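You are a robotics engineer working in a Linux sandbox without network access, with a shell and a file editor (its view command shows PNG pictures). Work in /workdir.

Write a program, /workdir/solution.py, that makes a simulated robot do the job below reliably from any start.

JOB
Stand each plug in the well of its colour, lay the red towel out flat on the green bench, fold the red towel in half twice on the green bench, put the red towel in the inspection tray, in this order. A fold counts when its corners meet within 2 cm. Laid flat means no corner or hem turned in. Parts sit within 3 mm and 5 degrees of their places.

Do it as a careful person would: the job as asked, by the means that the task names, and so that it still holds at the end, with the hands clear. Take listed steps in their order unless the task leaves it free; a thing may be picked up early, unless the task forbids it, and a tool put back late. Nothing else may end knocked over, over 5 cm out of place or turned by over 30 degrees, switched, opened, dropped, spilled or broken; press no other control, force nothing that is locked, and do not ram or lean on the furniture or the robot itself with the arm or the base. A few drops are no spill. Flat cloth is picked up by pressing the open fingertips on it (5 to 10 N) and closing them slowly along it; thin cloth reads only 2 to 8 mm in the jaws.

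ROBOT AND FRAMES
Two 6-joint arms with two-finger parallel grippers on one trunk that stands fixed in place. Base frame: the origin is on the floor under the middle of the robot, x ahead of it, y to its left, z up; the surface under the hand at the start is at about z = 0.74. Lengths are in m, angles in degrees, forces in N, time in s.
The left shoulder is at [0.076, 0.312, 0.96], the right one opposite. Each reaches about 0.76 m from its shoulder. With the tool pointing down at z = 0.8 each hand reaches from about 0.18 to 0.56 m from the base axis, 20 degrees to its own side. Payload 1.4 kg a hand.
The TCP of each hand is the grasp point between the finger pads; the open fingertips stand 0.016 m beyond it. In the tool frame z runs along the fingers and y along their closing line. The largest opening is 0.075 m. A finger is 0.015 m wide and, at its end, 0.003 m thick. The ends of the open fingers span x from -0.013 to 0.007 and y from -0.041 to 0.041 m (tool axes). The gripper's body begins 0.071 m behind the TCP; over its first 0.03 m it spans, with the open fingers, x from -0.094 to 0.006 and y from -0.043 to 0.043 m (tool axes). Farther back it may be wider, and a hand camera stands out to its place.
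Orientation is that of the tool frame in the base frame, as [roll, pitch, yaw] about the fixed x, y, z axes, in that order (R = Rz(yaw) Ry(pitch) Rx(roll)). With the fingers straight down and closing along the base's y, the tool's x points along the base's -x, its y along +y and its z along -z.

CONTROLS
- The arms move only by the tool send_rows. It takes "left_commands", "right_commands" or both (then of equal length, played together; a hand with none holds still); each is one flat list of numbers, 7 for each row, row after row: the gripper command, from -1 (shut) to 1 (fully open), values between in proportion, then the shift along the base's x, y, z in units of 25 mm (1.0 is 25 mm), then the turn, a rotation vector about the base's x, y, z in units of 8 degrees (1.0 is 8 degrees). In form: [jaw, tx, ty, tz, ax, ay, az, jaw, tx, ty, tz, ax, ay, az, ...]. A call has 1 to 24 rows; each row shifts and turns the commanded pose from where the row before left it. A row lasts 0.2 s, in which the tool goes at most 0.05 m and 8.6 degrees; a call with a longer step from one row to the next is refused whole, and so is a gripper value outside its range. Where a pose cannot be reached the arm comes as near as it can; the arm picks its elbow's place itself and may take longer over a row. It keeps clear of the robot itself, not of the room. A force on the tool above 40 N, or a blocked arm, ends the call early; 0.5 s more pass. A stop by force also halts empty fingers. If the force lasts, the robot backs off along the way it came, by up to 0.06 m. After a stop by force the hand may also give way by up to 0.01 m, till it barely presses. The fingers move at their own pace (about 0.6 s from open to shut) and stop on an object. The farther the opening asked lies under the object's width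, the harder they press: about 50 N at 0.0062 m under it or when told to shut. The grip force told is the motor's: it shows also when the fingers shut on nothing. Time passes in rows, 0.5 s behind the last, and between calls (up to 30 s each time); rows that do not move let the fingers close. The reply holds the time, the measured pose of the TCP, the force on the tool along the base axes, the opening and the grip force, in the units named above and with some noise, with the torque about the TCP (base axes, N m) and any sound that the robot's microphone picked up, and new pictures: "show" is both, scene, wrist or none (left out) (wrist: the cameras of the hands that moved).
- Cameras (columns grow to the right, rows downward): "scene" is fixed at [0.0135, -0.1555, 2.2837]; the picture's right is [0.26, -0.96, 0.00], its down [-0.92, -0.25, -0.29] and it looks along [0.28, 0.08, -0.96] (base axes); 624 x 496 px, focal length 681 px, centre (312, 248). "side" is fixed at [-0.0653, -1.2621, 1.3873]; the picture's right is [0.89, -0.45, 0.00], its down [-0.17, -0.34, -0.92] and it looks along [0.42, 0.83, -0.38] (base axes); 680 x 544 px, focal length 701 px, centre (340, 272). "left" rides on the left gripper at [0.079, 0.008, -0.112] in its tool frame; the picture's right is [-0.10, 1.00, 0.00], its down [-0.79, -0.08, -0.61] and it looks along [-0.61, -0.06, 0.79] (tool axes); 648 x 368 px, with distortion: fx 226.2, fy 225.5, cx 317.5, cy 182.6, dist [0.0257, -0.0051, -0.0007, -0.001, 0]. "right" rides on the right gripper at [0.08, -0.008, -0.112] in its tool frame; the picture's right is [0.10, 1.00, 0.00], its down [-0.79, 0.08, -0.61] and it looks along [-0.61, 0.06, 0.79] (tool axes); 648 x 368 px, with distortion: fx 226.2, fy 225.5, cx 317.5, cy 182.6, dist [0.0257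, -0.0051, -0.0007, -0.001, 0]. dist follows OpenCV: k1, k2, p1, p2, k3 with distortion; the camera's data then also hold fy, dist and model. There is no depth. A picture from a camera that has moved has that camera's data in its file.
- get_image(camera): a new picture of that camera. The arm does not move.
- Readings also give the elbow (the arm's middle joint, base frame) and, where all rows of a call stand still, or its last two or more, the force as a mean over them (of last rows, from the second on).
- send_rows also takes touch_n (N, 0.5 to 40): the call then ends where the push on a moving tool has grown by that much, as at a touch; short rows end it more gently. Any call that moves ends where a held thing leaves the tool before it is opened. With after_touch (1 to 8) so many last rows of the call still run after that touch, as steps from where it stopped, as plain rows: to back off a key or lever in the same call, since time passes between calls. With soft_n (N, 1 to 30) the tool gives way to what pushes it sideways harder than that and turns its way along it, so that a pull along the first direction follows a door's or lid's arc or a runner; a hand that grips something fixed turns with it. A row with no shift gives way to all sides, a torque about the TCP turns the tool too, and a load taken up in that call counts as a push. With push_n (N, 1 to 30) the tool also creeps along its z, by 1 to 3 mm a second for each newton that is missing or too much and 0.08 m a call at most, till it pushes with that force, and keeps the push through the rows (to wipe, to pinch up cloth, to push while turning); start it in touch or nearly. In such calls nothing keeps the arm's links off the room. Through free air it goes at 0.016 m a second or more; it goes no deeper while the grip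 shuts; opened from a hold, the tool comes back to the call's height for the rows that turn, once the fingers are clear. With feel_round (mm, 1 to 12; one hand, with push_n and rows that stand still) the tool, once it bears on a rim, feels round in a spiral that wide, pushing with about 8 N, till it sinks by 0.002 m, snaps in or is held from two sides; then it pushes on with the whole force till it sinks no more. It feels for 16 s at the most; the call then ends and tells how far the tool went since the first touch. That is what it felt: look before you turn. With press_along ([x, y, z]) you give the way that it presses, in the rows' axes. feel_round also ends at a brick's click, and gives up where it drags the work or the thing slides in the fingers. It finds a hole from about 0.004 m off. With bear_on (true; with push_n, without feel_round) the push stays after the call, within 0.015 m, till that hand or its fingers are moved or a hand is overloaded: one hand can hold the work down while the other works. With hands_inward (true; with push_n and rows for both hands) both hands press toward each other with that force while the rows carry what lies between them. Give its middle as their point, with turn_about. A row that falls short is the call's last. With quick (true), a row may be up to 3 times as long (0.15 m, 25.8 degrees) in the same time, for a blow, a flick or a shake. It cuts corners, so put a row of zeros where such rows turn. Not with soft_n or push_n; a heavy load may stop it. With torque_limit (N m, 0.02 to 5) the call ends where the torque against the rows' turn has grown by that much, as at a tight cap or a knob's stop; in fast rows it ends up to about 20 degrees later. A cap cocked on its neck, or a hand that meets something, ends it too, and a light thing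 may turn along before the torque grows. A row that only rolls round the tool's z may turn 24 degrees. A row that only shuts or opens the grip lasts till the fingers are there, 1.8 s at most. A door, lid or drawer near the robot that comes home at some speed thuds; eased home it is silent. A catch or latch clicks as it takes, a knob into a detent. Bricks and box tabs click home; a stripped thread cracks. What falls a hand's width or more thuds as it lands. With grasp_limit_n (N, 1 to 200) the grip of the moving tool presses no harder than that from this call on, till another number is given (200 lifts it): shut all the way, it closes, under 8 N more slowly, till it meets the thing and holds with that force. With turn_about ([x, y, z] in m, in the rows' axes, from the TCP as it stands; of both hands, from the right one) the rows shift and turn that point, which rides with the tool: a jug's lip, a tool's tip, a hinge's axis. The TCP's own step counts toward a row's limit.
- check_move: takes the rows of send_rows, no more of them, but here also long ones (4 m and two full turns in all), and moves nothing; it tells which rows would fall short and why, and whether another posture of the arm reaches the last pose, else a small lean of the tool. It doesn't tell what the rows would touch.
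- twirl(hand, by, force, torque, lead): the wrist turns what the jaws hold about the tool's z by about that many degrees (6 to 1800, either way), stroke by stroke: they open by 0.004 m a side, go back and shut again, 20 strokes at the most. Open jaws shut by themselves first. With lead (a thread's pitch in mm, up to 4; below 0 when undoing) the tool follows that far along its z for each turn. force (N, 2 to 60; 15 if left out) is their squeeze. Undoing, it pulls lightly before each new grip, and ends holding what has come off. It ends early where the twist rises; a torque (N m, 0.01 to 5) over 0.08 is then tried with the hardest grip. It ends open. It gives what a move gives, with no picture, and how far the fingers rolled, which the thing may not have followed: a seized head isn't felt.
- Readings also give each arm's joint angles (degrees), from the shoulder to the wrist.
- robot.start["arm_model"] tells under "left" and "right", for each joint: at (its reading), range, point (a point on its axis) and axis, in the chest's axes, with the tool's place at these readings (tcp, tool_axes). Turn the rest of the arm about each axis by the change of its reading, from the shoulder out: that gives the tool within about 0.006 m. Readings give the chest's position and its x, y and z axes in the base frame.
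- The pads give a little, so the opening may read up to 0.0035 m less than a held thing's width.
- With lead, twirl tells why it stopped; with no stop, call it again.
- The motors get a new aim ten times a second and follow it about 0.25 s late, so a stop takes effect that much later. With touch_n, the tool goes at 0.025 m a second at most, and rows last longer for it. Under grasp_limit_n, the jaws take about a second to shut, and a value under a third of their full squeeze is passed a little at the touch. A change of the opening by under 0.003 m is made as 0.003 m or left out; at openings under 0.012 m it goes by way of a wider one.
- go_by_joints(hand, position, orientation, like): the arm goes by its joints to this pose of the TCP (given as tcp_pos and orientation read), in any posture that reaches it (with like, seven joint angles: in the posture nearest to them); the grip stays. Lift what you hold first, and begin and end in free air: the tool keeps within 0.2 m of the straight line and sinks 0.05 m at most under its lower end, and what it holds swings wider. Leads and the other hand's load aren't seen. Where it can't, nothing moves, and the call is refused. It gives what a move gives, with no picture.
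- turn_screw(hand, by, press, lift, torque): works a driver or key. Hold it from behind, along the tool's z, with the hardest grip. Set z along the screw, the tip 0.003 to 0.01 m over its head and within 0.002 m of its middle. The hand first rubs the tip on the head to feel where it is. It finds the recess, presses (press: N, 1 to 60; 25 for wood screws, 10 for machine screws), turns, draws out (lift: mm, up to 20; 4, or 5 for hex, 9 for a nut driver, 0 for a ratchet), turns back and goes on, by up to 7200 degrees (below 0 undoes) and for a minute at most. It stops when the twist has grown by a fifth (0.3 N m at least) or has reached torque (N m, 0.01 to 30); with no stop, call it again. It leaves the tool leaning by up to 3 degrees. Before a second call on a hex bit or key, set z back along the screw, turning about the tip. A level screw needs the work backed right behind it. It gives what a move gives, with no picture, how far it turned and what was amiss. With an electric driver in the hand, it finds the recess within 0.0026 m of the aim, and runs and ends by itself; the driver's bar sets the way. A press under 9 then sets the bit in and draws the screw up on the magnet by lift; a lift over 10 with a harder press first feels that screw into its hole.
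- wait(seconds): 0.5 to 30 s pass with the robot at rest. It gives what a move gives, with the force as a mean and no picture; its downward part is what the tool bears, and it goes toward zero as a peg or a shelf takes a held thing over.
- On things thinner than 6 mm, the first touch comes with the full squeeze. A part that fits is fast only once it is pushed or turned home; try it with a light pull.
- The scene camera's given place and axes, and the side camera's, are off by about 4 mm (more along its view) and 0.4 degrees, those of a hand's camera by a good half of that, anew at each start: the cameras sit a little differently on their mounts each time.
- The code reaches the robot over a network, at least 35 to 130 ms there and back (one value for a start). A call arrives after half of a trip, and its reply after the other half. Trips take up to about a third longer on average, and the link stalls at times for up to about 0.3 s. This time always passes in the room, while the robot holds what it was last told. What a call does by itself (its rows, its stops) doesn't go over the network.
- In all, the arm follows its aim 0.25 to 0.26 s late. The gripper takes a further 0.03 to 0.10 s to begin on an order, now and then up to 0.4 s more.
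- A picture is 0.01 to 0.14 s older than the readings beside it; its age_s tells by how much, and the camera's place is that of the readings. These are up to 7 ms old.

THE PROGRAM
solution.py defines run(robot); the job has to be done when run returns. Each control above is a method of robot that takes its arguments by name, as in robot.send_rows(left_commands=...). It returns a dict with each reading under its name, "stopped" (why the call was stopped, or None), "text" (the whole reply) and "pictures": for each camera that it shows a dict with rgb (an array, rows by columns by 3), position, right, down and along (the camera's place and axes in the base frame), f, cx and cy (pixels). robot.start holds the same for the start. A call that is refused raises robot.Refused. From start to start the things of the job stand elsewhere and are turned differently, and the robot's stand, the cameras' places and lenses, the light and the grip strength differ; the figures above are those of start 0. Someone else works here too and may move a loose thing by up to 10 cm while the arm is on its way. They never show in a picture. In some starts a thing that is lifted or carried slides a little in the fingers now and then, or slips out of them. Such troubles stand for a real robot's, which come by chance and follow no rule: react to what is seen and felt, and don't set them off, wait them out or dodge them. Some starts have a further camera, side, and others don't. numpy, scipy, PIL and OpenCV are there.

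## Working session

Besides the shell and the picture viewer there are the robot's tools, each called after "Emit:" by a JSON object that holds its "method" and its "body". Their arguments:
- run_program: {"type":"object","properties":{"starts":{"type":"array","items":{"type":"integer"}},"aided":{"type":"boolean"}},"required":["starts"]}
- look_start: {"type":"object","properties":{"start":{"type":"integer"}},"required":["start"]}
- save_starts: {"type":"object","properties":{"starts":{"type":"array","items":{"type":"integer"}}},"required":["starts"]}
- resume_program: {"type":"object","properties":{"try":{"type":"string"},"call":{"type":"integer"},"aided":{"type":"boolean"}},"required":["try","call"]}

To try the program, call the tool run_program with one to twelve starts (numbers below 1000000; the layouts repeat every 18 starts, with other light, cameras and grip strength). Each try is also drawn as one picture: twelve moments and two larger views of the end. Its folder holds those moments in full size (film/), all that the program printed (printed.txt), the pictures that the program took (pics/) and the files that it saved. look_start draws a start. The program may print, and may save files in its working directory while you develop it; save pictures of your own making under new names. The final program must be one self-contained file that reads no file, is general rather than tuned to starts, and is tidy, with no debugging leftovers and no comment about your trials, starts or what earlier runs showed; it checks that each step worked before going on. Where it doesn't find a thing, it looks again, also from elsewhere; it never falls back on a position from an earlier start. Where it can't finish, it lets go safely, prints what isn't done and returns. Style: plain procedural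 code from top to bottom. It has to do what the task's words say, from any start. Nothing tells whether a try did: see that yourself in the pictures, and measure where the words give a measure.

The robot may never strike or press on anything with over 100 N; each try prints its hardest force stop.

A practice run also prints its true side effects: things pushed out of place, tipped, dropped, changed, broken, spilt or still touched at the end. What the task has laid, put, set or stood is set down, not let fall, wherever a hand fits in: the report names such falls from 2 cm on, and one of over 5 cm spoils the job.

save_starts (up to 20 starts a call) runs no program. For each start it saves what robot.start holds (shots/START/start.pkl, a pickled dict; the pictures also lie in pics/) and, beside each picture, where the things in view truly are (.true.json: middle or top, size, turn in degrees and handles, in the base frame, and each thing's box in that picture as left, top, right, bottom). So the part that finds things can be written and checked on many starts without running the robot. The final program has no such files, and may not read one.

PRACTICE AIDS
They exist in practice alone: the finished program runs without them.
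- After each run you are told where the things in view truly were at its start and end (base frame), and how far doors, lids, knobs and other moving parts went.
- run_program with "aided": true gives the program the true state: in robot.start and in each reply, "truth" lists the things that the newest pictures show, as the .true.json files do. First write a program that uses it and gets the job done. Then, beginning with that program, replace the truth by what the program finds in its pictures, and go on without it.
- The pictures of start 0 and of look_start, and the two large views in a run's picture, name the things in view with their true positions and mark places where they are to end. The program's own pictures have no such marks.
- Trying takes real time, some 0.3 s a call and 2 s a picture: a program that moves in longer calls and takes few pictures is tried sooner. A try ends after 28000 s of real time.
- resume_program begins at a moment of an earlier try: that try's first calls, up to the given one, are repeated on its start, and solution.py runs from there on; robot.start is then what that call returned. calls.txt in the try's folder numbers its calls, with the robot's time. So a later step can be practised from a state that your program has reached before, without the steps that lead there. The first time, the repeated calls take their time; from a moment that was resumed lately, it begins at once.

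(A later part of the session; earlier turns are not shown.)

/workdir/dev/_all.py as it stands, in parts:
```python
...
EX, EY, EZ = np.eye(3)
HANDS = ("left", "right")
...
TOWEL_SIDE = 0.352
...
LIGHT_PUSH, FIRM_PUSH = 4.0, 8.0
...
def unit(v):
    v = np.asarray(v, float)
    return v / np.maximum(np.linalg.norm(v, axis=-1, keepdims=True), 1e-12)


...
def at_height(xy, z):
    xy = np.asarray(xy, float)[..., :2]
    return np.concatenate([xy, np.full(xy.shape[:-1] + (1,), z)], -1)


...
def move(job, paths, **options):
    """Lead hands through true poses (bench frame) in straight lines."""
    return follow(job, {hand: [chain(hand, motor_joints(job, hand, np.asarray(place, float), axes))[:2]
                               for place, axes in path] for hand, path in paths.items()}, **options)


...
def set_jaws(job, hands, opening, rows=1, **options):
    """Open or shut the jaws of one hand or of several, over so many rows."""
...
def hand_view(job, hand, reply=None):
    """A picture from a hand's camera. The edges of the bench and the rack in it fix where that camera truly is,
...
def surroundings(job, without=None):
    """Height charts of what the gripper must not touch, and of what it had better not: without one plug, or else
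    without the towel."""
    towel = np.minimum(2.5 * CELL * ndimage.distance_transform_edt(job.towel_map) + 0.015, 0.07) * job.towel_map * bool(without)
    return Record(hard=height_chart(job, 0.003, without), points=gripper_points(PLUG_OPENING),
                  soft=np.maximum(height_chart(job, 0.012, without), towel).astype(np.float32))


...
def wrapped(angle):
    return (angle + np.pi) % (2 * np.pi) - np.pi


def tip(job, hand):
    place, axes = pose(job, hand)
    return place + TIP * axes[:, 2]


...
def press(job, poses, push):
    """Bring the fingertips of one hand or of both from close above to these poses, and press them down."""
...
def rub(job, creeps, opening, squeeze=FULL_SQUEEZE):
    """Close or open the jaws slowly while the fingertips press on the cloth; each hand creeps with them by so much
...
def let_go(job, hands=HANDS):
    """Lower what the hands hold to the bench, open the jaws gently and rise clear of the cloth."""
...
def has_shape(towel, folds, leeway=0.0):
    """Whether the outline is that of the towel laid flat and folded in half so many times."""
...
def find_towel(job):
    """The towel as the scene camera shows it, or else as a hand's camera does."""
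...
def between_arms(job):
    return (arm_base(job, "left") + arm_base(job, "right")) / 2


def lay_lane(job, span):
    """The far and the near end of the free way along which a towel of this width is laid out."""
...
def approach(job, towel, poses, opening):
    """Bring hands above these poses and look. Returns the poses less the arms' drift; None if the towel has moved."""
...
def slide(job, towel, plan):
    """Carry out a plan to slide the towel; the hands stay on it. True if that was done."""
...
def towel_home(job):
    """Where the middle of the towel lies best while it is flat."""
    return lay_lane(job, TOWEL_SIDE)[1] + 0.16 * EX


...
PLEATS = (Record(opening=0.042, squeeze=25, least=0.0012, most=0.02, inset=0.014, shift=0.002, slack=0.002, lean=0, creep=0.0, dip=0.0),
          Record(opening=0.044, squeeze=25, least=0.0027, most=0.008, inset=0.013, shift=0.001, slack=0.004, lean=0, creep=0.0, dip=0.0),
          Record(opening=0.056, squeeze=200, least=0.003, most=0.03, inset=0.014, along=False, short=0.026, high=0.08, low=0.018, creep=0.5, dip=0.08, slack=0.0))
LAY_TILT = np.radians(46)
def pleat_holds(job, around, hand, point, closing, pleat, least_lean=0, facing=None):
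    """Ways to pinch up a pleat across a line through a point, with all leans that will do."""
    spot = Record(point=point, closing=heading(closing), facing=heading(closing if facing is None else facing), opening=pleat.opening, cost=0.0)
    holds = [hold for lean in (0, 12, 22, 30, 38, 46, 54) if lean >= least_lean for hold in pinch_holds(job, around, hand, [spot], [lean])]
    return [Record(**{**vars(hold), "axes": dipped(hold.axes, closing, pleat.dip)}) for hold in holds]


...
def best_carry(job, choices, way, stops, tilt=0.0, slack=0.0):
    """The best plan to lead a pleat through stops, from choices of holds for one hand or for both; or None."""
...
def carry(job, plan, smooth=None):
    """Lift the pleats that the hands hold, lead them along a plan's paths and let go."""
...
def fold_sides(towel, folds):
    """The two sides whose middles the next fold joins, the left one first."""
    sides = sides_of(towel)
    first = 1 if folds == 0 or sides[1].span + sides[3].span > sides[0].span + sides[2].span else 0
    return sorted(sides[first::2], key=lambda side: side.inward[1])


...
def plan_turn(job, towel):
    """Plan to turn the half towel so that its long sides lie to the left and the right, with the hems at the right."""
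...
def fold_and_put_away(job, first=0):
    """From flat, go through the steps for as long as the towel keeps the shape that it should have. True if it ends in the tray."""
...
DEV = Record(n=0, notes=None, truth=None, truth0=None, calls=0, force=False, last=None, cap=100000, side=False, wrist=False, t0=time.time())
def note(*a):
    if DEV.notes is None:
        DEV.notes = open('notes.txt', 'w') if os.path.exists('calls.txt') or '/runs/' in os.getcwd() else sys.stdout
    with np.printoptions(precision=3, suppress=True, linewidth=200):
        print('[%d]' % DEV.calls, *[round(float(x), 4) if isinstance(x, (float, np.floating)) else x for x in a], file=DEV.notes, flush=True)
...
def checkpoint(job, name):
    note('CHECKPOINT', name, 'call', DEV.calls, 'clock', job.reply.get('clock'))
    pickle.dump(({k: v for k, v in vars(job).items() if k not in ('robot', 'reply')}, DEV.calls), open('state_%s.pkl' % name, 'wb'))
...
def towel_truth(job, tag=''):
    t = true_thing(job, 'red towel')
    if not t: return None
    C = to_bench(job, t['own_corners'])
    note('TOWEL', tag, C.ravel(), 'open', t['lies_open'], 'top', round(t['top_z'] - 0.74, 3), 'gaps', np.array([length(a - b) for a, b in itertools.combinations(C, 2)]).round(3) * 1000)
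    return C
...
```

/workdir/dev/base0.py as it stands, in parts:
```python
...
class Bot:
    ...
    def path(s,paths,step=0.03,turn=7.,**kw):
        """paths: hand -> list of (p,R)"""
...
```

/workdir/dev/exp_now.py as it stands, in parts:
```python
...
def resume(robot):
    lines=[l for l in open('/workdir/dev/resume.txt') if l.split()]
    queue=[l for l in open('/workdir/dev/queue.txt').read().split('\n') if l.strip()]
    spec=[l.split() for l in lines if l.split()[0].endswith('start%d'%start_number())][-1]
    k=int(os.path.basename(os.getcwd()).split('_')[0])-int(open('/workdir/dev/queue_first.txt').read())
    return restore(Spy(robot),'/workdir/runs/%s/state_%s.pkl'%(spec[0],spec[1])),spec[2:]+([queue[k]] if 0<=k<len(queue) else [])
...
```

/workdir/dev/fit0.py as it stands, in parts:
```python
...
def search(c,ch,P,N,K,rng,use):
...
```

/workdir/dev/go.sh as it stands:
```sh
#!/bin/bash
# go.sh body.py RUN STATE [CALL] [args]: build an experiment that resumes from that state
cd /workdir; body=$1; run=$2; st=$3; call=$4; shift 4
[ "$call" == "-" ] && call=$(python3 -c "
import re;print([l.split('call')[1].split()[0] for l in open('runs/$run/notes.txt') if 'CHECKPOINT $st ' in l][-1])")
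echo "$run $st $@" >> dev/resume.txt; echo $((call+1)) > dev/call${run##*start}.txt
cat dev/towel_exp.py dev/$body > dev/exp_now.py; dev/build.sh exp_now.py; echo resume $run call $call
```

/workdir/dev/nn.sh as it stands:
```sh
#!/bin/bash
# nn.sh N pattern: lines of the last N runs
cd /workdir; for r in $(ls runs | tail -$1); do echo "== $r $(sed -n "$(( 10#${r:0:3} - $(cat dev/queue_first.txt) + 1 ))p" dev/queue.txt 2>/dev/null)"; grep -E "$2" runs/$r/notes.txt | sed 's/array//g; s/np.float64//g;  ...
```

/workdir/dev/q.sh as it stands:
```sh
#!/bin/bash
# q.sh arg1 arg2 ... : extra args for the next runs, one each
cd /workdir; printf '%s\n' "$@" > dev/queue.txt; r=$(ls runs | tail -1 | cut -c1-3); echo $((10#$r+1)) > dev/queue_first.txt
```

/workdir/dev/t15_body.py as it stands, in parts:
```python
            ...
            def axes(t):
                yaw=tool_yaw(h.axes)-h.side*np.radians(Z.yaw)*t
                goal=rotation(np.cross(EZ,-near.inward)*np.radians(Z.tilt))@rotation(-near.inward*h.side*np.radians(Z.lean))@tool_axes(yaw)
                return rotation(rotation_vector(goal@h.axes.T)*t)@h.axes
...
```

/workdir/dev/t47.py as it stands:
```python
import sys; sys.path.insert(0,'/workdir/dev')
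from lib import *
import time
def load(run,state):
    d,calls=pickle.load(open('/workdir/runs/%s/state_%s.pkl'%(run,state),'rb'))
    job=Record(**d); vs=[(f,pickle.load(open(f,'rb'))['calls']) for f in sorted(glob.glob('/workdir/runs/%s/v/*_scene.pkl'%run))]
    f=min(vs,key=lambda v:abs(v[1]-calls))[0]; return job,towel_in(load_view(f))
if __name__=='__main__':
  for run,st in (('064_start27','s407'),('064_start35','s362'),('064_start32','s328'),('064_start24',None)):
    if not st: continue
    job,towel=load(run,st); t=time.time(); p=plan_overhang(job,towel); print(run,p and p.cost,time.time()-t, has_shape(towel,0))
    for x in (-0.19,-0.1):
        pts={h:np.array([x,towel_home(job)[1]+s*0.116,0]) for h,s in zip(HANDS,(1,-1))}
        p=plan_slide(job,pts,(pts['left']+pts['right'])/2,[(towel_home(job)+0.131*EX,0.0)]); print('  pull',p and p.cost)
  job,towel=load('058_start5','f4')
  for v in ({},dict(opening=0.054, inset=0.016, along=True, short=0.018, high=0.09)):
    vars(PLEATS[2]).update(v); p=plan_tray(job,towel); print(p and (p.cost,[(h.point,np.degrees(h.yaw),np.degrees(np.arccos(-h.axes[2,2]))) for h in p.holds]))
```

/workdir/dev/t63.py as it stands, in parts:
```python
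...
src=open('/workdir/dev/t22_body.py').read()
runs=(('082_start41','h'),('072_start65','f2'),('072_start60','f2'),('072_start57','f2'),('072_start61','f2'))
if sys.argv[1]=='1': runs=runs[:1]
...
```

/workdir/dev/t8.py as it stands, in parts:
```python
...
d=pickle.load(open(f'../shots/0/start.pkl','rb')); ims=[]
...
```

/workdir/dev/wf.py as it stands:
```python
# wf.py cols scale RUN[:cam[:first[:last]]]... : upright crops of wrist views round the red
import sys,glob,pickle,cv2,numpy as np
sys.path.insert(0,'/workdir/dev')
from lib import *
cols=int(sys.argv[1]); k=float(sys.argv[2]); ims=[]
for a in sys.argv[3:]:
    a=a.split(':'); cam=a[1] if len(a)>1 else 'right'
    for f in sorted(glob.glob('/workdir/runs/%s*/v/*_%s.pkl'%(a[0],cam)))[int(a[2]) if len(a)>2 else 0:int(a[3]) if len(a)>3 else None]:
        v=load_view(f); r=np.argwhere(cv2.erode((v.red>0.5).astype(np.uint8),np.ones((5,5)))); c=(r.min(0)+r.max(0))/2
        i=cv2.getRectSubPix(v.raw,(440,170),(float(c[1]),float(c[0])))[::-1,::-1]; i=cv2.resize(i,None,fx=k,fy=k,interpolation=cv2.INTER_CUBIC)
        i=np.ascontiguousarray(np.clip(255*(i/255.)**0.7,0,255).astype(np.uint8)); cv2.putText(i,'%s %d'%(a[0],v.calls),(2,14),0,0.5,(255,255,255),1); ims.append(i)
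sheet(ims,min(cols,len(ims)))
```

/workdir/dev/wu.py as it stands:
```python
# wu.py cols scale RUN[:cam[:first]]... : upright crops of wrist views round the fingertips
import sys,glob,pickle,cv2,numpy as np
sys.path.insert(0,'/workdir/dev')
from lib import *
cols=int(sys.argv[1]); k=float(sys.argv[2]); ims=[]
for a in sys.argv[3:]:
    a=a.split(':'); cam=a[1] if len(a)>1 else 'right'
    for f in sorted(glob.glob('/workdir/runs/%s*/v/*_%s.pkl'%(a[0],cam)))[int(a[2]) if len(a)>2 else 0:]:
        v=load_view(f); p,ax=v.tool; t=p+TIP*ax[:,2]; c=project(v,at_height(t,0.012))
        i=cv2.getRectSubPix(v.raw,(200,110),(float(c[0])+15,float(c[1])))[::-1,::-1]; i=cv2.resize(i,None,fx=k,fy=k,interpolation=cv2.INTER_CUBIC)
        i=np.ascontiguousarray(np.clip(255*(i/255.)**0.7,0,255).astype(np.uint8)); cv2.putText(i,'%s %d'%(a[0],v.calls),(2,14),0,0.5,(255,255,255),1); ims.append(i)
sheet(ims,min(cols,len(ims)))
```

```bash
cd /workdir; dev/nn.sh 4 "TOWEL (pinch|laid|opened|risen|closing)|pinched|SHAPE 2"; python3 dev/wu.py 4 2.4 088:right:1 089:right:1 090:right:1 091:right:1
```

```text
== 088_start41 Z.back=0.3
[248] pinched left [-.286 .241 .018] F [-2.3, 1.4, 8.0] w .0099 18.5 [-.285 .231 .006]
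[248] pinched right [-.318 .123 .018] F [-1.5, -2.7, 9.7] w .0118 17.1 [-.318 .124 .002]
[249] TOWEL pinch [ .016 .082 .001 .013 .077 .001 -0.33 .116 .013 -.318 0.12 .009] open 0.46 top .021 gaps [ 6. 348. 336. 345. 334. 13.]
[253] TOWEL laid [ .026 .081 .001 .023 .076 .001 .005 .116 0.02 -.102 .177 .022] open 0.24 top .032 gaps [ 6. 45. 161. 48. 162. 123.]
[255] TOWEL opened [ 0.03 .068 .001 .028 .063 .001 .015 0.1 .028 -.101 .165 .021] open 0.25 top .029 gaps [ 5. 44. 164. 48. 166. 133.]
[257] TOWEL risen [ .028 .067 .001 .026 .062 .001 .011 .105 .031 -.101 .165 .021] open 0.25 top .032 gaps [ 5. 51. 163. 55. 165. 127.]
[264] SHAPE 2 0.24 [144.674 174.432 181.426 195.024] 16.0723
== 089_start41 H.phi=45;H.px=H.py=0.027;Z.wide=0.06;Z.back=0.3
[250] pinched left [-.289 .239 .018] F [-2.3, 1.8, 8.0] w .0105 17.7 [-.288 .233 .004]
[250] pinched right [-.298 .118 .017] F [1.2, -0.8, 11.5] w .009 18.4 [-.298 .119 .001]
[251] TOWEL pinch [ .028 .095 .001 .026 0.09 .001 -0.3 .113 .007 -.298 .112 .003] open 0.47 top .022 gaps [ 5. 329. 326. 327. 325. 5.]
[255] TOWEL laid [.054 .102 .001 .053 .097 .001 .003 .113 .017 .005 .111 .016] open 0.26 top .033 gaps [ 5. 55. 52. 55. 52. 3.]
[257] TOWEL opened [ .039 0.09 .001 .038 .085 .001 -0.01 .086 .017 -.026 .092 .024] open 0.26 top .027 gaps [ 5. 52. 69. 51. 68. 18.]
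[259] TOWEL risen [ .036 .083 .001 .034 .078 .001 -.014 .083 .018 -.027 .091 .026] open 0.26 top .027 gaps [ 5. 53. 68. 51. 67. 17.]
[266] SHAPE 2 .245 [17.545 174.692 176.826 177.075] 7.4655
== 090_start41 H.phi=0;H.px=0.036;H.py=0.016;H.dip=0.01;H.out=30;Z.wide=0.07;Z.back=0.3;Z.steps=(0.038,0.028,0.018)
[252] TOWEL closing [ .031 .093 .001 .029 .088 .001 -.324 .087 .002 -.319 .086 .001] open 0.5 top .009 gaps [ 5. 355. 350. 353. 348. 5.]
[254] TOWEL closing [ .031 .093 .001 .029 .088 .001 -.322 .086 .002 -.319 .085 .001] open 0.5 top .009 gaps [ 5. 353. 350. 351. 348. 3.]
[256] TOWEL closing [ .031 .093 .001 .029 .088 .001 -.311 .085 .003 -.313 .085 .001] open 0.49 top .014 gaps [ 5. 342. 344. 340. 342. 3.]
[258] pinched left [-.288 .242 .018] F [-2.6, 1.6, 9.4] w .0047 26.4 [-.287 0.23 .007]
[258] pinched right [-.289 .098 .018] F [-0.7, -0.2, 10.0] w .0025 25.0 [-.289 .098 .002]
[259] TOWEL pinch [ 0.03 .092 .001 .028 .087 .001 -0.29 .083 .005 -.314 .084 .002] open 0.48 top .017 gaps [ 5. 320. 344. 318. 342. 24.]
[262] TOWEL laid [ 0.03 .089 .001 .027 .084 .001 -.006 .092 .012 -.133 .198 .014] open 0.26 top .039 gaps [ 6. 38. 197. 36. 197. 165.]
[264] TOWEL opened [ .023 0.1 .001 .021 .095 .001 -.005 .087 .018 -.156 .181 .015] open 0.26 top .028 gaps [ 5. 35. 197. 32. 197. 178.]
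[266] TOWEL risen [ .023 .101 .001 .021 .095 .001 -.004 .092 .024 -.156 .181 .015] open 0.26 top .024 gaps [ 6. 37. 197. 34. 197. 176.]
[273] SHAPE 2 .247 [172.513 173.854 174.71 179.694] 9.2701
== 091_start41 H.phi=0;H.px=0.05;H.py=0.016;H.opening=F.opening=0.044;H.dip=0;H.creep=0;H.out=30;Z.wide=0.07;Z.back=0.3
[252] pinched left [-.286 .243 .018] F [-0.9, 1.0, 5.9] w .004 53.0 [-.285 .231 .007]
[252] pinched right [-.292 .098 .018] F [-1.4, -0.6, 8.9] w .0022 55.4 [-.292 .098 .002]
[253] TOWEL pinch [ .018 .086 .001 .013 .079 .001 -.306 .083 .002 -.305 .083 .001] open 0.45 top 0.02 gaps [ 9. 324. 323. 319. 318. 1.]
[256] TOWEL laid [ .019 .079 .001 .013 .073 .001 -.023 .097 .004 -.113 .202 .012] open 0.25 top .035 gaps [ 8. 46. 181. 43. 181. 139.]
[258] TOWEL opened [ .019 .088 .001 .014 .081 .001 -.027 .093 .009 -0.13 .193 .011] open 0.25 top .034 gaps [ 9. 47. 183. 43. 183. 144.]
[260] TOWEL risen [ .019 .088 .001 .014 .081 .001 -.027 .093 0.01 -.129 .193 .011] open 0.25 top .034 gaps [ 9. 47. 182. 44. 182. 143.]
[267] SHAPE 2 0.24 [167.989 169.012 172.22 183.06 ] 8.8148
```

View /workdir/dev/a.png

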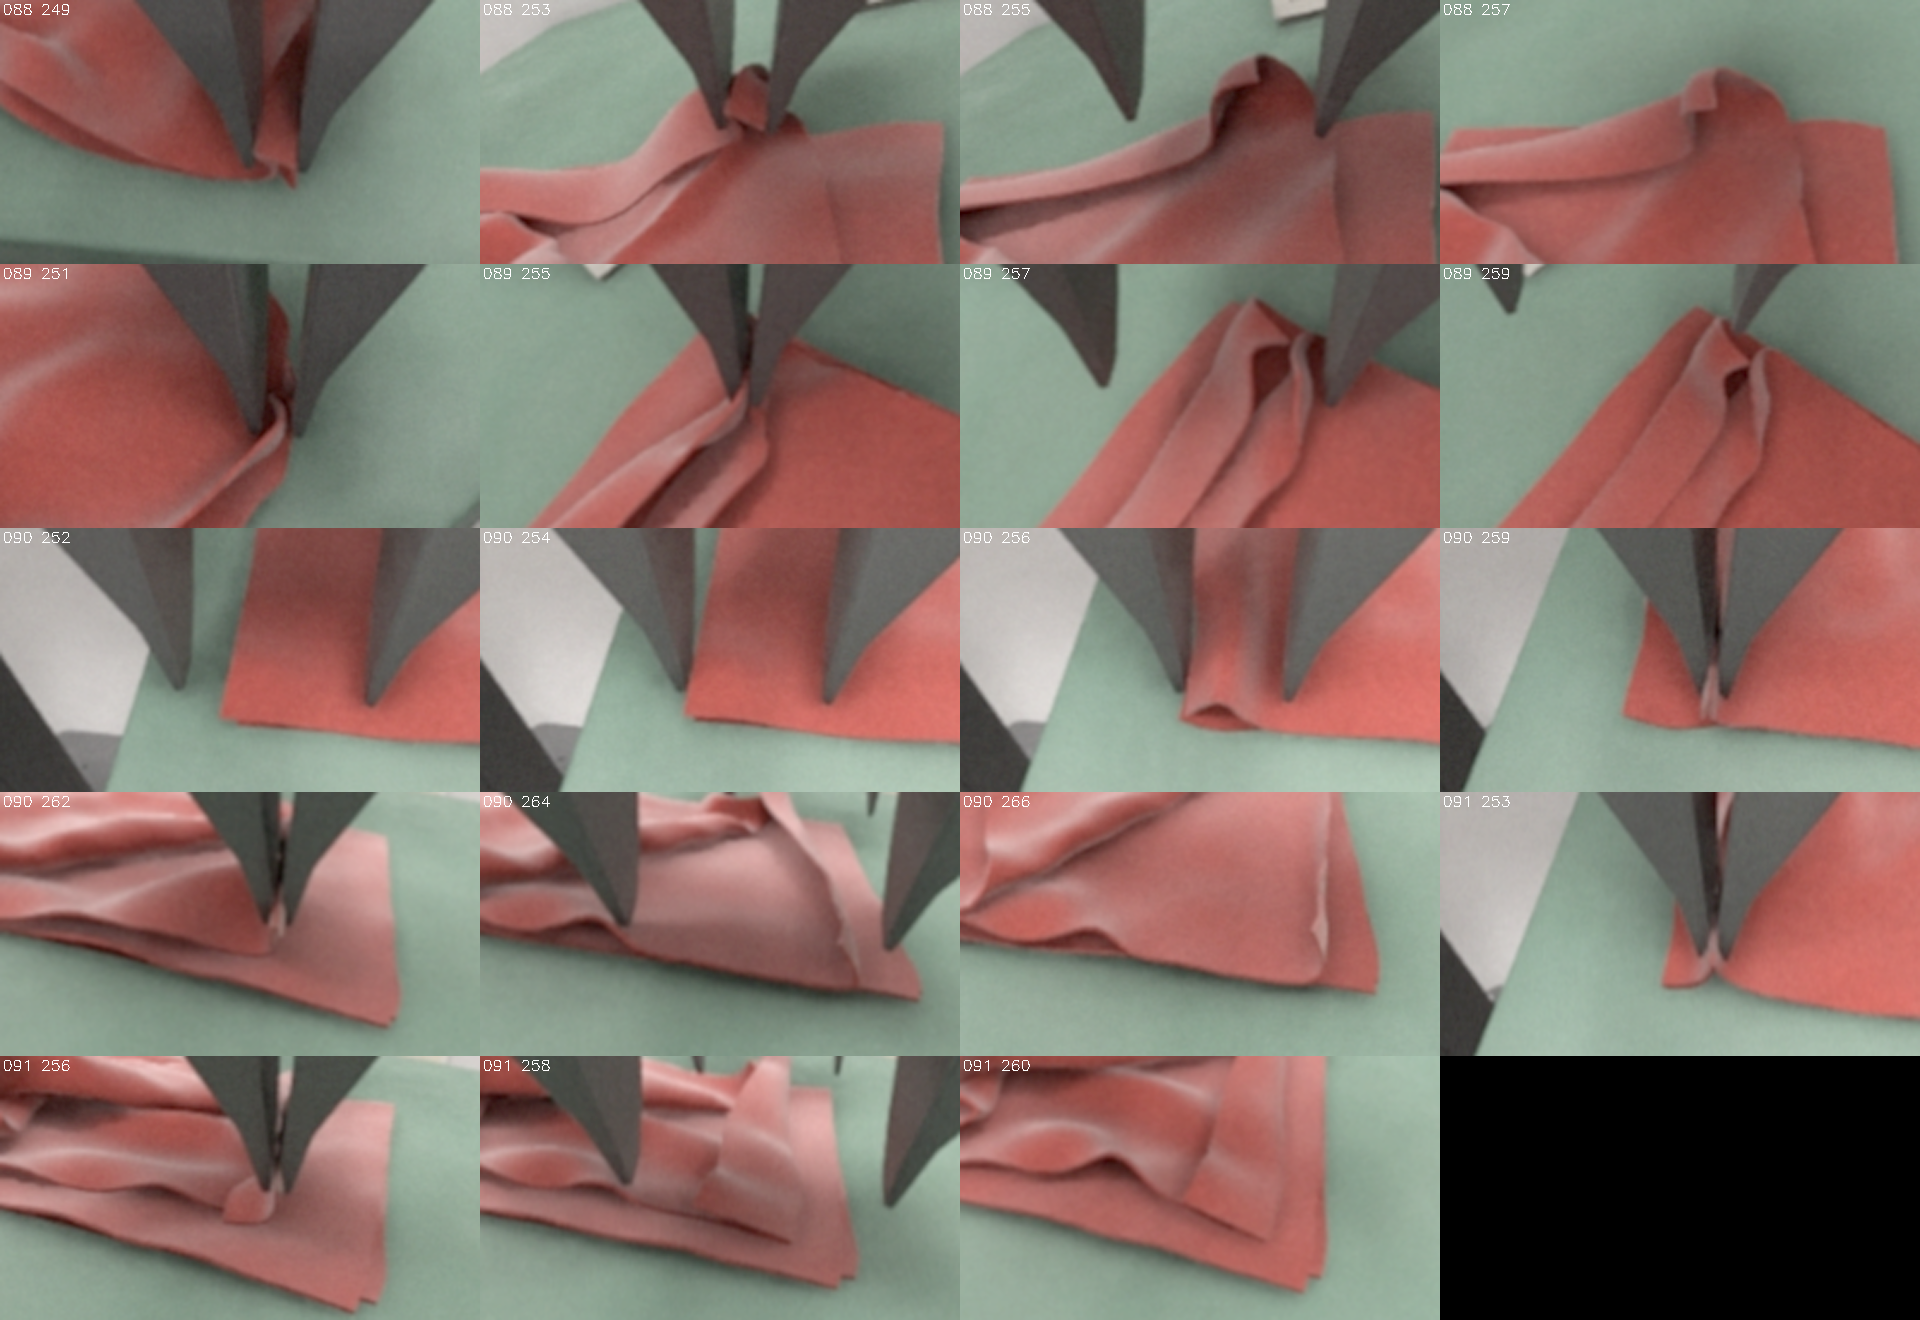

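```bash
cd /workdir; cat > dev/t23_body.py <<'E'
Z=Record(lift=0.03, inset=0.016, opening=0.050, first=0.044, squeeze=25, turn=False, tray=False, shift=0.001, push=FIRM_PUSH, leans=(0,12,22), lay=True, pull=0.0, side=False)
def plan_ridge(job,towel):
    around, pleat, sides = surroundings(job), PLEATS[1], fold_sides(towel, 1)
    ahead = unit(np.cross(sides[0].tip - sides[1].tip, EZ))
    left=pleat_holds(job,around,'left',sides[0].tip+0.013*sides[0].inward+Z.shift*ahead,ahead,Record(opening=Z.first,dip=0))
    right=pleat_holds(job,around,'right',sides[1].tip+Z.inset*sides[1].inward+Z.shift*ahead,ahead,Record(opening=Z.opening,dip=0))
    choices=list(itertools.product(left,right))
    end = np.array([max(between_arms(job)[0] + 0.255, -0.29), towel_home(job)[1], 0.0])
    depth, run = (TOWEL_SIDE - 0.044) / 2 + 0.006, min(lay_lane(job, TOWEL_SIDE)[0][0] - end[0], 0.32)
    ways = ([at_height(end + to_go * EX, height) for to_go, height in
             ((run - less, depth + 0.03), (run - less, depth + 0.001), (0.135, depth - 0.018), (0.035, 0.022), (0.0, 0.012))] for less in (0.0, 0.04, 0.08))
    plan=next(filter(None, (best_carry(job, choices, -EX, stops, LAY_TILT, pleat.slack) for stops in ways)), None)
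    note("PLAN", plan and (plan.cost, [(h.point, round(np.degrees(wrapped(h.yaw))), round(np.degrees(np.arccos(min(1, -h.axes[2, 2]))))) for h in plan.holds]))
    return plan
def shot(job,tag,hand='right'):
    hand_view(job,hand); towel_truth(job,tag); note('  at',[(tip(job,h),job.reply[h+'_grip_width']) for h in HANDS])
def ridge_fold(job,towel):
    plan=plan_ridge(job,towel); zero=np.zeros(3)
    poses=approach(job,towel,plan.starts,Z.opening); set_jaws(job,'left',Z.first)
    press(job,{'left':poses['left']},FIRM_PUSH); rub(job,{'left':zero},0.0,Z.squeeze)
    move(job,{'left':[(poses['left'][0]+Z.lift*EZ-Z.pull*EY,poses['left'][1])]},speed=0.06,rest=1); shot(job,'lifted')
    press(job,{'right':poses['right']},Z.push); shot(job,'pressed'); rub(job,{'right':zero},0.0,Z.squeeze); shot(job,'pinch')
    carry(job,plan)
def run(robot):
    job,args=resume(robot)
    DEV.force=True
    for a in args:
        if "=" in a: exec(a,globals())
    note('Z',vars(Z))
    if Z.turn: towel=find_towel(job); slide(job,towel,plan_turn(job,towel)); let_go(job)
    towel=find_towel(job); has_shape(towel,1); ridge_fold(job,towel)
    let_go(job); towel=find_towel(job); has_shape(towel,2); checkpoint(job,'q')
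    if Z.tray: note('RESULT',fold_and_put_away(job,4))
E
python3 - <<'E' | sed 's/array//g; s/  */ /g' | cut -c1-260
import sys; sys.path.insert(0,'/workdir/dev')
from t47 import *
import _all
src=open('/workdir/dev/t23_body.py').read()
for a in ("pass","Z.inset=0.026;Z.opening=0.06"):
    exec(src[:src.index('def run')],vars(_all)); exec(a,vars(_all))
    job,towel=load('082_start41','h'); job.towel_map=job.towel_map&False; _all.plan_ridge(job,towel)
E
dev/go.sh t23_body.py 082_start41 h 234 ""; dev/q.sh "Z.lift=0.03" "Z.lift=0.06;Z.inset=0.026;Z.opening=0.06" "Z.lift=0.05;Z.pull=0.02"
```

```text
[0] PLAN (np.float64(7.219902773494882), [(([-0.144, 0.25 , 0. ]), -90, 30), (([-0.145, 0.105, 0. ]), 90, 30)])
[0] PLAN (np.float64(9.028858868933241), [(([-0.144, 0.25 , 0. ]), -90, 30), (([-0.145, 0.115, 0. ]), 90, 38)])
2583 solution.py
resume 082_start41 call 234
```

Emit:
{"method": "resume_program", "body": {"try": "082_start41", "call": 234, "aided": true}}

```text
start 41: the program ran to its end; ended at 494 s after 39 calls; force stops 0; side effects: kt white on the floor; kt yellow on the floor; kt orange on the floor; kt green on the floor; kt blue on the floor; kt black on the floor; picture: runs/092_start41/film.png
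truly, at the start (base frame, m): white setting plug middle [0.359, 0.187, 0.768], turned -33.0 degrees; yellow setting plug middle [0.316, 0.2, 0.768], turned -112.0 degrees; orange setting plug middle [0.542, 0.149, 0.768], turned 27.0 degrees; green setting plug middle [0.463, 0.13, 0.768], turned -95.0 degrees; blue setting plug middle [0.477, 0.247, 0.768], turned -91.0 degrees; black setting plug middle [0.356, 0.131, 0.768], turned -125.0 degrees; red towel middle [0.462, -0.087, 0.76], its own corners [[0.484, -0.096, 0.741], [0.523, -0.2, 0.755], [0.392, -0.033, 0.741], [0.467, 0.024, 0.741]], 21% lying open; green bench top [0.598, -0.18, 0.74], turned -90.0 degrees; inspection tray top [0.497, -0.47, 0.744], turned -90.0 degrees; inspection tray middle [0.458, -0.47, 0.752], turned -90.0 degrees
truly, at the end (base frame, m): yellow setting plug middle [0.302, 0.302, 0.01], turned 57.0 degrees; red towel middle [0.411, 0.012, 0.746], its own corners [[0.53, 0.013, 0.757], [0.464, -0.098, 0.743], [0.481, -0.094, 0.745], [0.446, 0.021, 0.741]], 29% lying open; green bench top [0.598, -0.18, 0.74], turned -90.0 degrees; inspection tray top [0.497, -0.47, 0.744], turned -90.0 degrees; inspection tray middle [0.458, -0.47, 0.752], turned -90.0 degrees
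```

Emit:
{"method": "resume_program", "body": {"try": "082_start41", "call": 234, "aided": true}}

```text
start 41: the program ran to its end; ended at 506 s after 39 calls; force stops 0; side effects: kt white on the floor; kt yellow on the floor; kt orange on the floor; kt green on the floor; kt blue on the floor; kt black on the floor; picture: runs/093_start41/film.png
truly, at the start (base frame, m): white setting plug middle [0.359, 0.187, 0.768], turned -33.0 degrees; yellow setting plug middle [0.316, 0.2, 0.768], turned -112.0 degrees; orange setting plug middle [0.542, 0.149, 0.768], turned 27.0 degrees; green setting plug middle [0.463, 0.13, 0.768], turned -95.0 degrees; blue setting plug middle [0.477, 0.247, 0.768], turned -91.0 degrees; black setting plug middle [0.356, 0.131, 0.768], turned -125.0 degrees; red towel middle [0.462, -0.087, 0.76], its own corners [[0.484, -0.096, 0.741], [0.523, -0.2, 0.755], [0.392, -0.033, 0.741], [0.467, 0.024, 0.741]], 21% lying open; green bench top [0.598, -0.18, 0.74], turned -90.0 degrees; inspection tray top [0.497, -0.47, 0.744], turned -90.0 degrees; inspection tray middle [0.458, -0.47, 0.752], turned -90.0 degrees
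truly, at the end (base frame, m): yellow setting plug middle [0.302, 0.302, 0.01], turned 57.0 degrees; red towel middle [0.405, 0.007, 0.747], its own corners [[0.462, -0.018, 0.741], [0.459, -0.098, 0.743], [0.456, -0.111, 0.749], [0.448, 0.016, 0.741]], 29% lying open; green bench top [0.598, -0.18, 0.74], turned -90.0 degrees; inspection tray top [0.497, -0.47, 0.744], turned -90.0 degrees; inspection tray middle [0.458, -0.47, 0.752], turned -90.0 degrees
```

Emit:
{"method": "resume_program", "body": {"try": "082_start41", "call": 234, "aided": true}}

```text
start 41: the program ran to its end; ended at 497 s after 42 calls; force stops 0; side effects: kt white on the floor; kt yellow on the floor; kt orange on the floor; kt green on the floor; kt blue on the floor; kt black on the floor; picture: runs/094_start41/film.png
truly, at the start (base frame, m): white setting plug middle [0.359, 0.187, 0.768], turned -33.0 degrees; yellow setting plug middle [0.316, 0.2, 0.768], turned -112.0 degrees; orange setting plug middle [0.542, 0.149, 0.768], turned 27.0 degrees; green setting plug middle [0.463, 0.13, 0.768], turned -95.0 degrees; blue setting plug middle [0.477, 0.247, 0.768], turned -91.0 degrees; black setting plug middle [0.356, 0.131, 0.768], turned -125.0 degrees; red towel middle [0.462, -0.087, 0.76], its own corners [[0.484, -0.096, 0.741], [0.523, -0.2, 0.755], [0.392, -0.033, 0.741], [0.467, 0.024, 0.741]], 21% lying open; green bench top [0.598, -0.18, 0.74], turned -90.0 degrees; inspection tray top [0.497, -0.47, 0.744], turned -90.0 degrees; inspection tray middle [0.458, -0.47, 0.752], turned -90.0 degrees
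truly, at the end (base frame, m): yellow setting plug middle [0.302, 0.302, 0.01], turned 57.0 degrees; red towel middle [0.4, -0.024, 0.745], its own corners [[0.486, -0.111, 0.75], [0.46, -0.118, 0.746], [0.473, -0.118, 0.747], [0.488, -0.104, 0.745]], 27% lying open; green bench top [0.598, -0.18, 0.74], turned -90.0 degrees; inspection tray top [0.497, -0.47, 0.744], turned -90.0 degrees; inspection tray middle [0.458, -0.47, 0.752], turned -90.0 degrees
```

```bash
cd /workdir; dev/nn.sh 3 "TOWEL|pinched|SHAPE 2|PLAN"; python3 dev/wf.py 3 1.45 092:right:1 093:right:1 094:right:1
```

```text
== 092_start41 Z.lift=0.03
[236] TOWEL look [ .031 .093 .001 .029 .088 .001 -.323 .088 .001 -.318 .086 .001] open 0.5 top 0.01 gaps [ 5. 354. 349. 352. 347. 5.]
[237] PLAN ((7.219882959518088), [(([-.144, 0.25 , 0. ]), -90, 30), (([-.145, .105, 0. ]), 90, 30)])
[249] pinched left [-.142 .248 .018] F [1.3, 0.5, 8.5] w .0037 22.1 [-.141 .239 .005]
[251] TOWEL lifted [ .026 .111 .001 .024 .107 .002 -.319 .102 .001 -.314 0.1 .001] open 0.48 top .035 gaps [ 5. 345. 340. 343. 338. 5.]
[257] TOWEL pressed [ .026 .111 .001 .024 .107 .002 -.319 .102 .001 -.314 0.1 .001] open 0.48 top .036 gaps [ 5. 345. 340. 343. 338. 5.]
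[258] pinched right [-.142 .107 .019] F [-0.6, -1.7, 10.1] w .0115 21.1 [-.142 .116 .005]
[259] TOWEL pinch [ .015 .105 .001 0.01 0.1 .001 -.299 0.09 .001 -.295 .088 .001] open 0.45 top .036 gaps [ 7. 314. 310. 309. 305. 4.]
[262] TOWEL carried [ .024 .161 .002 0.06 .088 .043 .042 .115 .013 -.018 .217 .001] open 0.12 top .199 gaps [ 91. 51. 70. 44. 156. 119.]
[265] TOWEL carried [-.069 .193 .017 -.134 .083 .004 -.117 .086 .005 -.152 .201 .001] open 0.28 top .026 gaps [128. 118. 85. 17. 119. 120.]
[272] TOWEL look [-.068 .193 .017 -.134 .082 .003 -.117 .086 .005 -.152 .201 .001] open 0.29 top .026 gaps [130. 118. 86. 18. 120. 120.]
== 093_start41 Z.lift=0.06;Z.inset=0.026;Z.opening=0.06
[236] TOWEL look [ .031 .093 .001 .029 .088 .001 -.323 .088 .001 -.318 .086 .001] open 0.5 top 0.01 gaps [ 5. 354. 349. 352. 347. 5.]
[237] PLAN ((9.028906328808333), [(([-.144, 0.25 , 0. ]), -90, 30), (([-.145, .115, 0. ]), 90, 38)])
[248] pinched left [-.142 .248 .018] F [1.0, 1.3, 9.4] w .0034 25.8 [-.142 0.24 .005]
[250] TOWEL lifted [ .018 0.12 .001 .016 .116 .002 -.311 .111 .001 -.306 .108 .001] open 0.44 top .064 gaps [ 5. 329. 324. 327. 322. 6.]
[257] TOWEL pressed [ .017 .122 .001 .015 .118 .002 -.309 .111 .001 -.305 .109 .001] open 0.44 top .065 gaps [ 5. 326. 322. 324. 320. 4.]
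[258] pinched right [-.141 .118 .018] F [-2.6, -1.1, 9.3] w .0102 24.4 [-.141 .128 .006]
[259] TOWEL pinch [ .001 .115 .001 -.004 .111 .001 -.284 0.1 .001 -.279 .099 .001] open 0.41 top .066 gaps [ 6. 285. 280. 280. 275. 5.]
[262] TOWEL carried [-.015 .175 .001 .046 .082 .047 0.05 .107 .022 -.021 .212 .001] open 0.11 top .201 gaps [120. 96. 37. 36. 153. 128.]
[265] TOWEL carried [-.136 .162 .001 -0.14 .082 .003 -.142 .069 .008 -.151 .196 .001] open 0.28 top .031 gaps [ 80. 93. 37. 14. 115. 128.]
[272] TOWEL look [-.136 .162 .001 -.139 .082 .003 -.142 .069 .009 -0.15 .196 .001] open 0.29 top .032 gaps [ 80. 94. 37. 15. 115. 128.]
== 094_start41 Z.lift=0.05;Z.pull=0.02
[236] TOWEL look [ .031 .093 .001 .029 .088 .001 -.323 .088 .001 -.318 .086 .001] open 0.5 top 0.01 gaps [ 5. 354. 349. 352. 347. 5.]
[237] PLAN ((7.219882959518088), [(([-.144, 0.25 , 0. ]), -90, 30), (([-.145, .105, 0. ]), 90, 30)])
[251] pinched left [-.142 .249 .018] F [0.2, 1.0, 11.1] w .0034 26.3 [-.142 .241 .004]
[253] TOWEL lifted [ 0.03 0.11 .001 .028 .105 .002 -.321 .102 .001 -.317 0.1 .001] open 0.47 top .055 gaps [ 5. 351. 347. 349. 345. 4.]
[260] TOWEL pressed [ 0.03 0.11 .001 .028 .106 .002 -.321 .102 .001 -.317 0.1 .001] open 0.46 top .055 gaps [ 5. 351. 347. 349. 345. 4.]
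[261] pinched right [-.141 .109 .019] F [1.7, -1.7, 9.5] w .0112 22.0 [-.141 .117 .005]
[262] TOWEL pinch [ .017 .103 .001 .012 .099 .001 -.299 0.09 .001 -.295 .089 .001] open 0.42 top .056 gaps [ 6. 316. 312. 311. 307. 4.]
[265] TOWEL carried [.055 .081 .015 .055 .073 .042 0.05 .077 .021 .053 .087 .015] open 0.07 top .199 gaps [28. 9. 6. 22. 30. 12.]
[268] TOWEL carried [-.112 .069 0.01 -.139 .062 .006 -.125 .062 .007 -.111 .076 .005] open 0.25 top .029 gaps [28. 15. 9. 14. 31. 20.]
[275] TOWEL look [-.112 .069 0.01 -.138 .062 .006 -.125 .062 .007 -0.11 .076 .005] open 0.27 top .027 gaps [27. 15. 9. 13. 31. 21.]
[276] SHAPE 2 .254 [171.541 175.282 179.895 186.24 ] 14.272
```

View /workdir/dev/a.png

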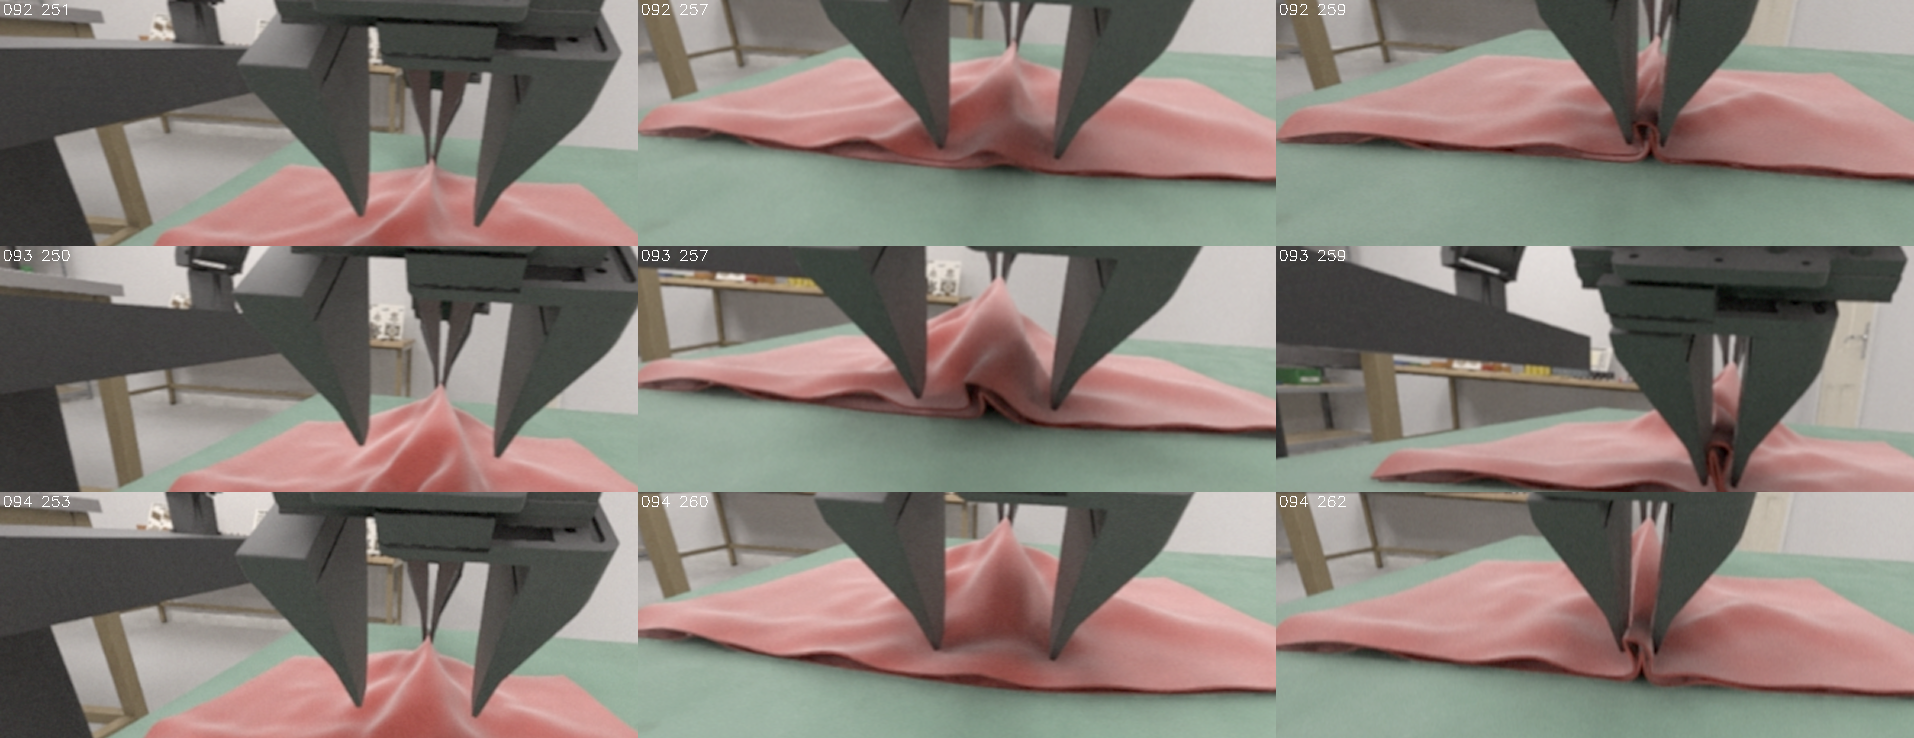

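```bash
cd /workdir; python3 - <<'E'
import re,glob,numpy as np,collections
c=collections.Counter()
for f in glob.glob('runs/0[4-9]*/notes.txt'):
    for l in open(f):
        m=re.search(r'pinched \w+ .* w ([\d.]+) ([\d.]+)',l)
        if m:
            w,F=float(m.group(1))*1000,float(m.group(2))
            if w<20: c[(int(w//2*2), 'F<30' if F<30 else 'F<45' if F<45 else 'F>45')]+=1
for w in range(0,20,2): print(w,[c[(w,k)] for k in ('F<30','F<45','F>45')])
E
grep -h "pinched\|carried" runs/063_start5/notes.txt runs/072_start65/notes.txt | tail -40 | cut -c1-170 | sed 's/  */ /g'
```

```text
0 [63, 93, 97]
2 [94, 42, 55]
4 [27, 2, 2]
6 [9, 1, 1]
8 [6, 3, 0]
10 [8, 3, 1]
12 [2, 0, 0]
14 [2, 0, 0]
16 [3, 0, 0]
18 [0, 0, 0]
[435] pinched left [-0.164 0.252 0.021] F [1.1, 0.0, 1.4] w 0.0051 5.1 stopped in row 2 [-0.165 0.246 0.006]
[435] pinched right [-0.166 0.119 0.019] F [0.4, 0.0, 0.7] w 0.0044 9.7 stopped in row 2 [-0.166 0.131 0.008]
[440] carried left [-0.053 0.252 0.198] F [-0.9, 0.5, 1.2] w 0.0041 7.6 [-0.041 0.246 0.19 ] -48.9062
[440] carried right [-0.051 0.125 0.197] F [0.7, -0.4, 1.0] w 0.0041 7.3 [-0.042 0.137 0.19 ] -34.424
[441] TOWEL carried [-0.012 0.108 0.037 -0.027 0.122 0.027 -0.033 0.12 0.023 -0.035 0.114 0.029] open 0.07 top 0.2 gaps [23. 28. 25. 7. 11. 9.]
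[443] carried left [-0.288 0.253 0.025] F [1.1, 0.2, -1.5] w 0.0041 8.1 [-0.279 0.247 0.013] -36.4785
[443] carried right [-0.283 0.13 0.025] F [0.6, 0.9, -0.4] w 0.0043 8.3 [-0.276 0.139 0.014] -26.1612
[444] TOWEL carried [-0.119 0.109 0.005 -0.113 0.125 0.005 -0.113 0.121 0.004 -0.12 0.118 0.003] open 0.25 top 0.038 gaps [17. 13. 9. 4. 10. 8.]
[84] pinched left [-0.27 0.176 0.018] F [-2.4, 1.9, 7.3] w 0.0018 46.9 [-0.269 0.175 0.002]
[101] pinched right [-0.114 -0.006 0.017] F [2.1, -0.2, 12.0] w 0.0018 57.8 [-0.111 -0.005 0.001]
[130] pinched left [-0.035 0.108 0.017] F [-1.6, 2.4, 6.9] w 0.002 51.1 [-0.03 0.099 0.004]
[202] pinched left [-0.148 0.231 0.017] F [-2.8, -0.5, 9.5] w 0.0025 23.9 [-0.148 0.231 0.001]
[202] pinched right [-0.152 -0.101 0.017] F [2.1, 1.8, 11.3] w 0.0025 24.1 [-0.152 -0.101 0.001]
[205] carried left [-0.054 0.223 0.201] F [-1.0, 0.1, -0.1] w 0.0025 24.2 [-0.042 0.223 0.19 ] -45.3581
[205] carried right [-0.055 -0.101 0.2 ] F [0.0, 0.5, 1.7] w 0.0025 24.2 [-0.044 -0.1 0.189] -45.054
[206] TOWEL carried [-0.044 -0.113 0.033 -0.043 -0.113 0.028 -0.051 0.233 0.026 -0.031 0.239 0.033] open 0.13 top 0.199 gaps [ 5. 346. 352. 346. 352. 22.]
[208] carried left [-0.053 0.227 0.207] F [-2.2, 1.5, -1.4] w 0.0025 24.4 [-0.041 0.227 0.196] -46.6804
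[208] carried right [-0.053 -0.103 0.207] F [-2.0, -1.2, -1.1] w 0.0025 24.6 [-0.041 -0.103 0.196] -46.5523
[209] TOWEL carried [-0.041 -0.113 0.04 -0.039 -0.113 0.035 -0.048 0.233 0.031 -0.029 0.24 0.039] open 0.12 top 0.205 gaps [ 5. 346. 353. 346. 353. 22.]
[211] carried left [-0.289 0.226 0.025] F [1.1, 1.4, 0.8] w 0.0025 24.0 [-0.279 0.226 0.012] -38.7413
[211] carried right [-0.289 -0.102 0.026] F [0.2, -0.2, -0.8] w 0.0025 24.0 [-0.279 -0.102 0.013] -38.2344
[212] TOWEL carried [-0.116 -0.114 0.006 -0.121 -0.114 0.004 -0.121 0.237 0.001 -0.118 0.242 0.006] open 0.5 top 0.022 gaps [ 5. 351. 356. 351. 356. 8.]
[254] pinched left [-0.161 0.135 0.018] F [0.5, 0.0, 10.1] w 0.0035 26.4 [-0.161 0.129 0.004]
[254] pinched right [-0.156 -0.009 0.018] F [-1.2, -1.5, 10.7] w 0.004 27.9 [-0.156 -0.001 0.004]
[257] carried left [-0.056 0.134 0.202] F [0.2, 0.5, 1.0] w 0.0035 26.7 [-0.045 0.128 0.191] -41.1572
[257] carried right [-0.057 -0.012 0.198] F [-0.5, 0.4, 0.9] w 0.0037 26.5 [-0.047 -0.004 0.188] -38.4982
[258] TOWEL carried [-0.055 -0.025 0.026 -0.055 -0.016 0.023 -0.042 -0.017 0.024 -0.024 -0.026 0.031] open 0.07 top 0.202 gaps [ 9. 15. 31. 13. 34. 21.]
[260] carried left [-0.053 0.134 0.204] F [-2.3, 1.0, -1.3] w 0.0035 26.5 [-0.042 0.128 0.193] -42.6678
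[260] carried right [-0.049 -0.008 0.205] F [-3.3, -1.4, -0.8] w 0.0037 26.6 [-0.039 0. 0.196] -39.1405
[261] TOWEL carried [-0.051 -0.031 0.035 -0.048 -0.021 0.033 -0.037 -0.018 0.034 -0.014 -0.03 0.042] open 0.07 top 0.206 gaps [11. 19. 38. 11. 36. 27.]
[263] carried left [-0.288 0.131 0.026] F [1.2, 1.1, -1.5] w 0.0035 26.0 [-0.279 0.126 0.014] -36.2009
[263] carried right [-0.284 -0.005 0.026] F [2.2, 1.7, 0.3] w 0.0037 26.7 [-0.276 0.003 0.015] -30.5724
[264] TOWEL carried [-0.124 -0.025 0.002 -0.116 -0.018 0.001 -0.109 -0.017 0.001 -0.112 -0.022 0.008] open 0.25 top 0.025 gaps [11. 17. 14. 7. 9. 9.]
[296] pinched right [-0.114 -0.045 0.017] F [-3.2, -4.0, 9.3] w 0.0053 9.6 [-0.114 -0.044 0.001]
[299] carried right [-0.1 -0.247 0.087] F [-2.7, 1.8, 1.0] w 0.0035 58.6 [-0.1 -0.238 0.073] -34.3341
[300] TOWEL carried [-0.006 -0.118 0.001 -0.012 -0.114 0.001 -0.012 -0.114 0.003 -0.008 -0.123 0.011] open 0.22 top 0.096 gaps [ 7. 7. 11. 2. 14. 13.]
[301] carried right [-0.102 -0.349 0.033] F [-0.4, 1.3, 0.8] w 0.0035 57.7 [-0.101 -0.34 0.019] -33.7114
[302] TOWEL carried [-0.009 -0.194 0.005 -0.013 -0.195 0.007 -0.012 -0.198 0.008 -0.008 -0.211 0.014] open 0.24 top 0.045 gaps [ 5. 6. 19. 3. 18. 15.]
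```

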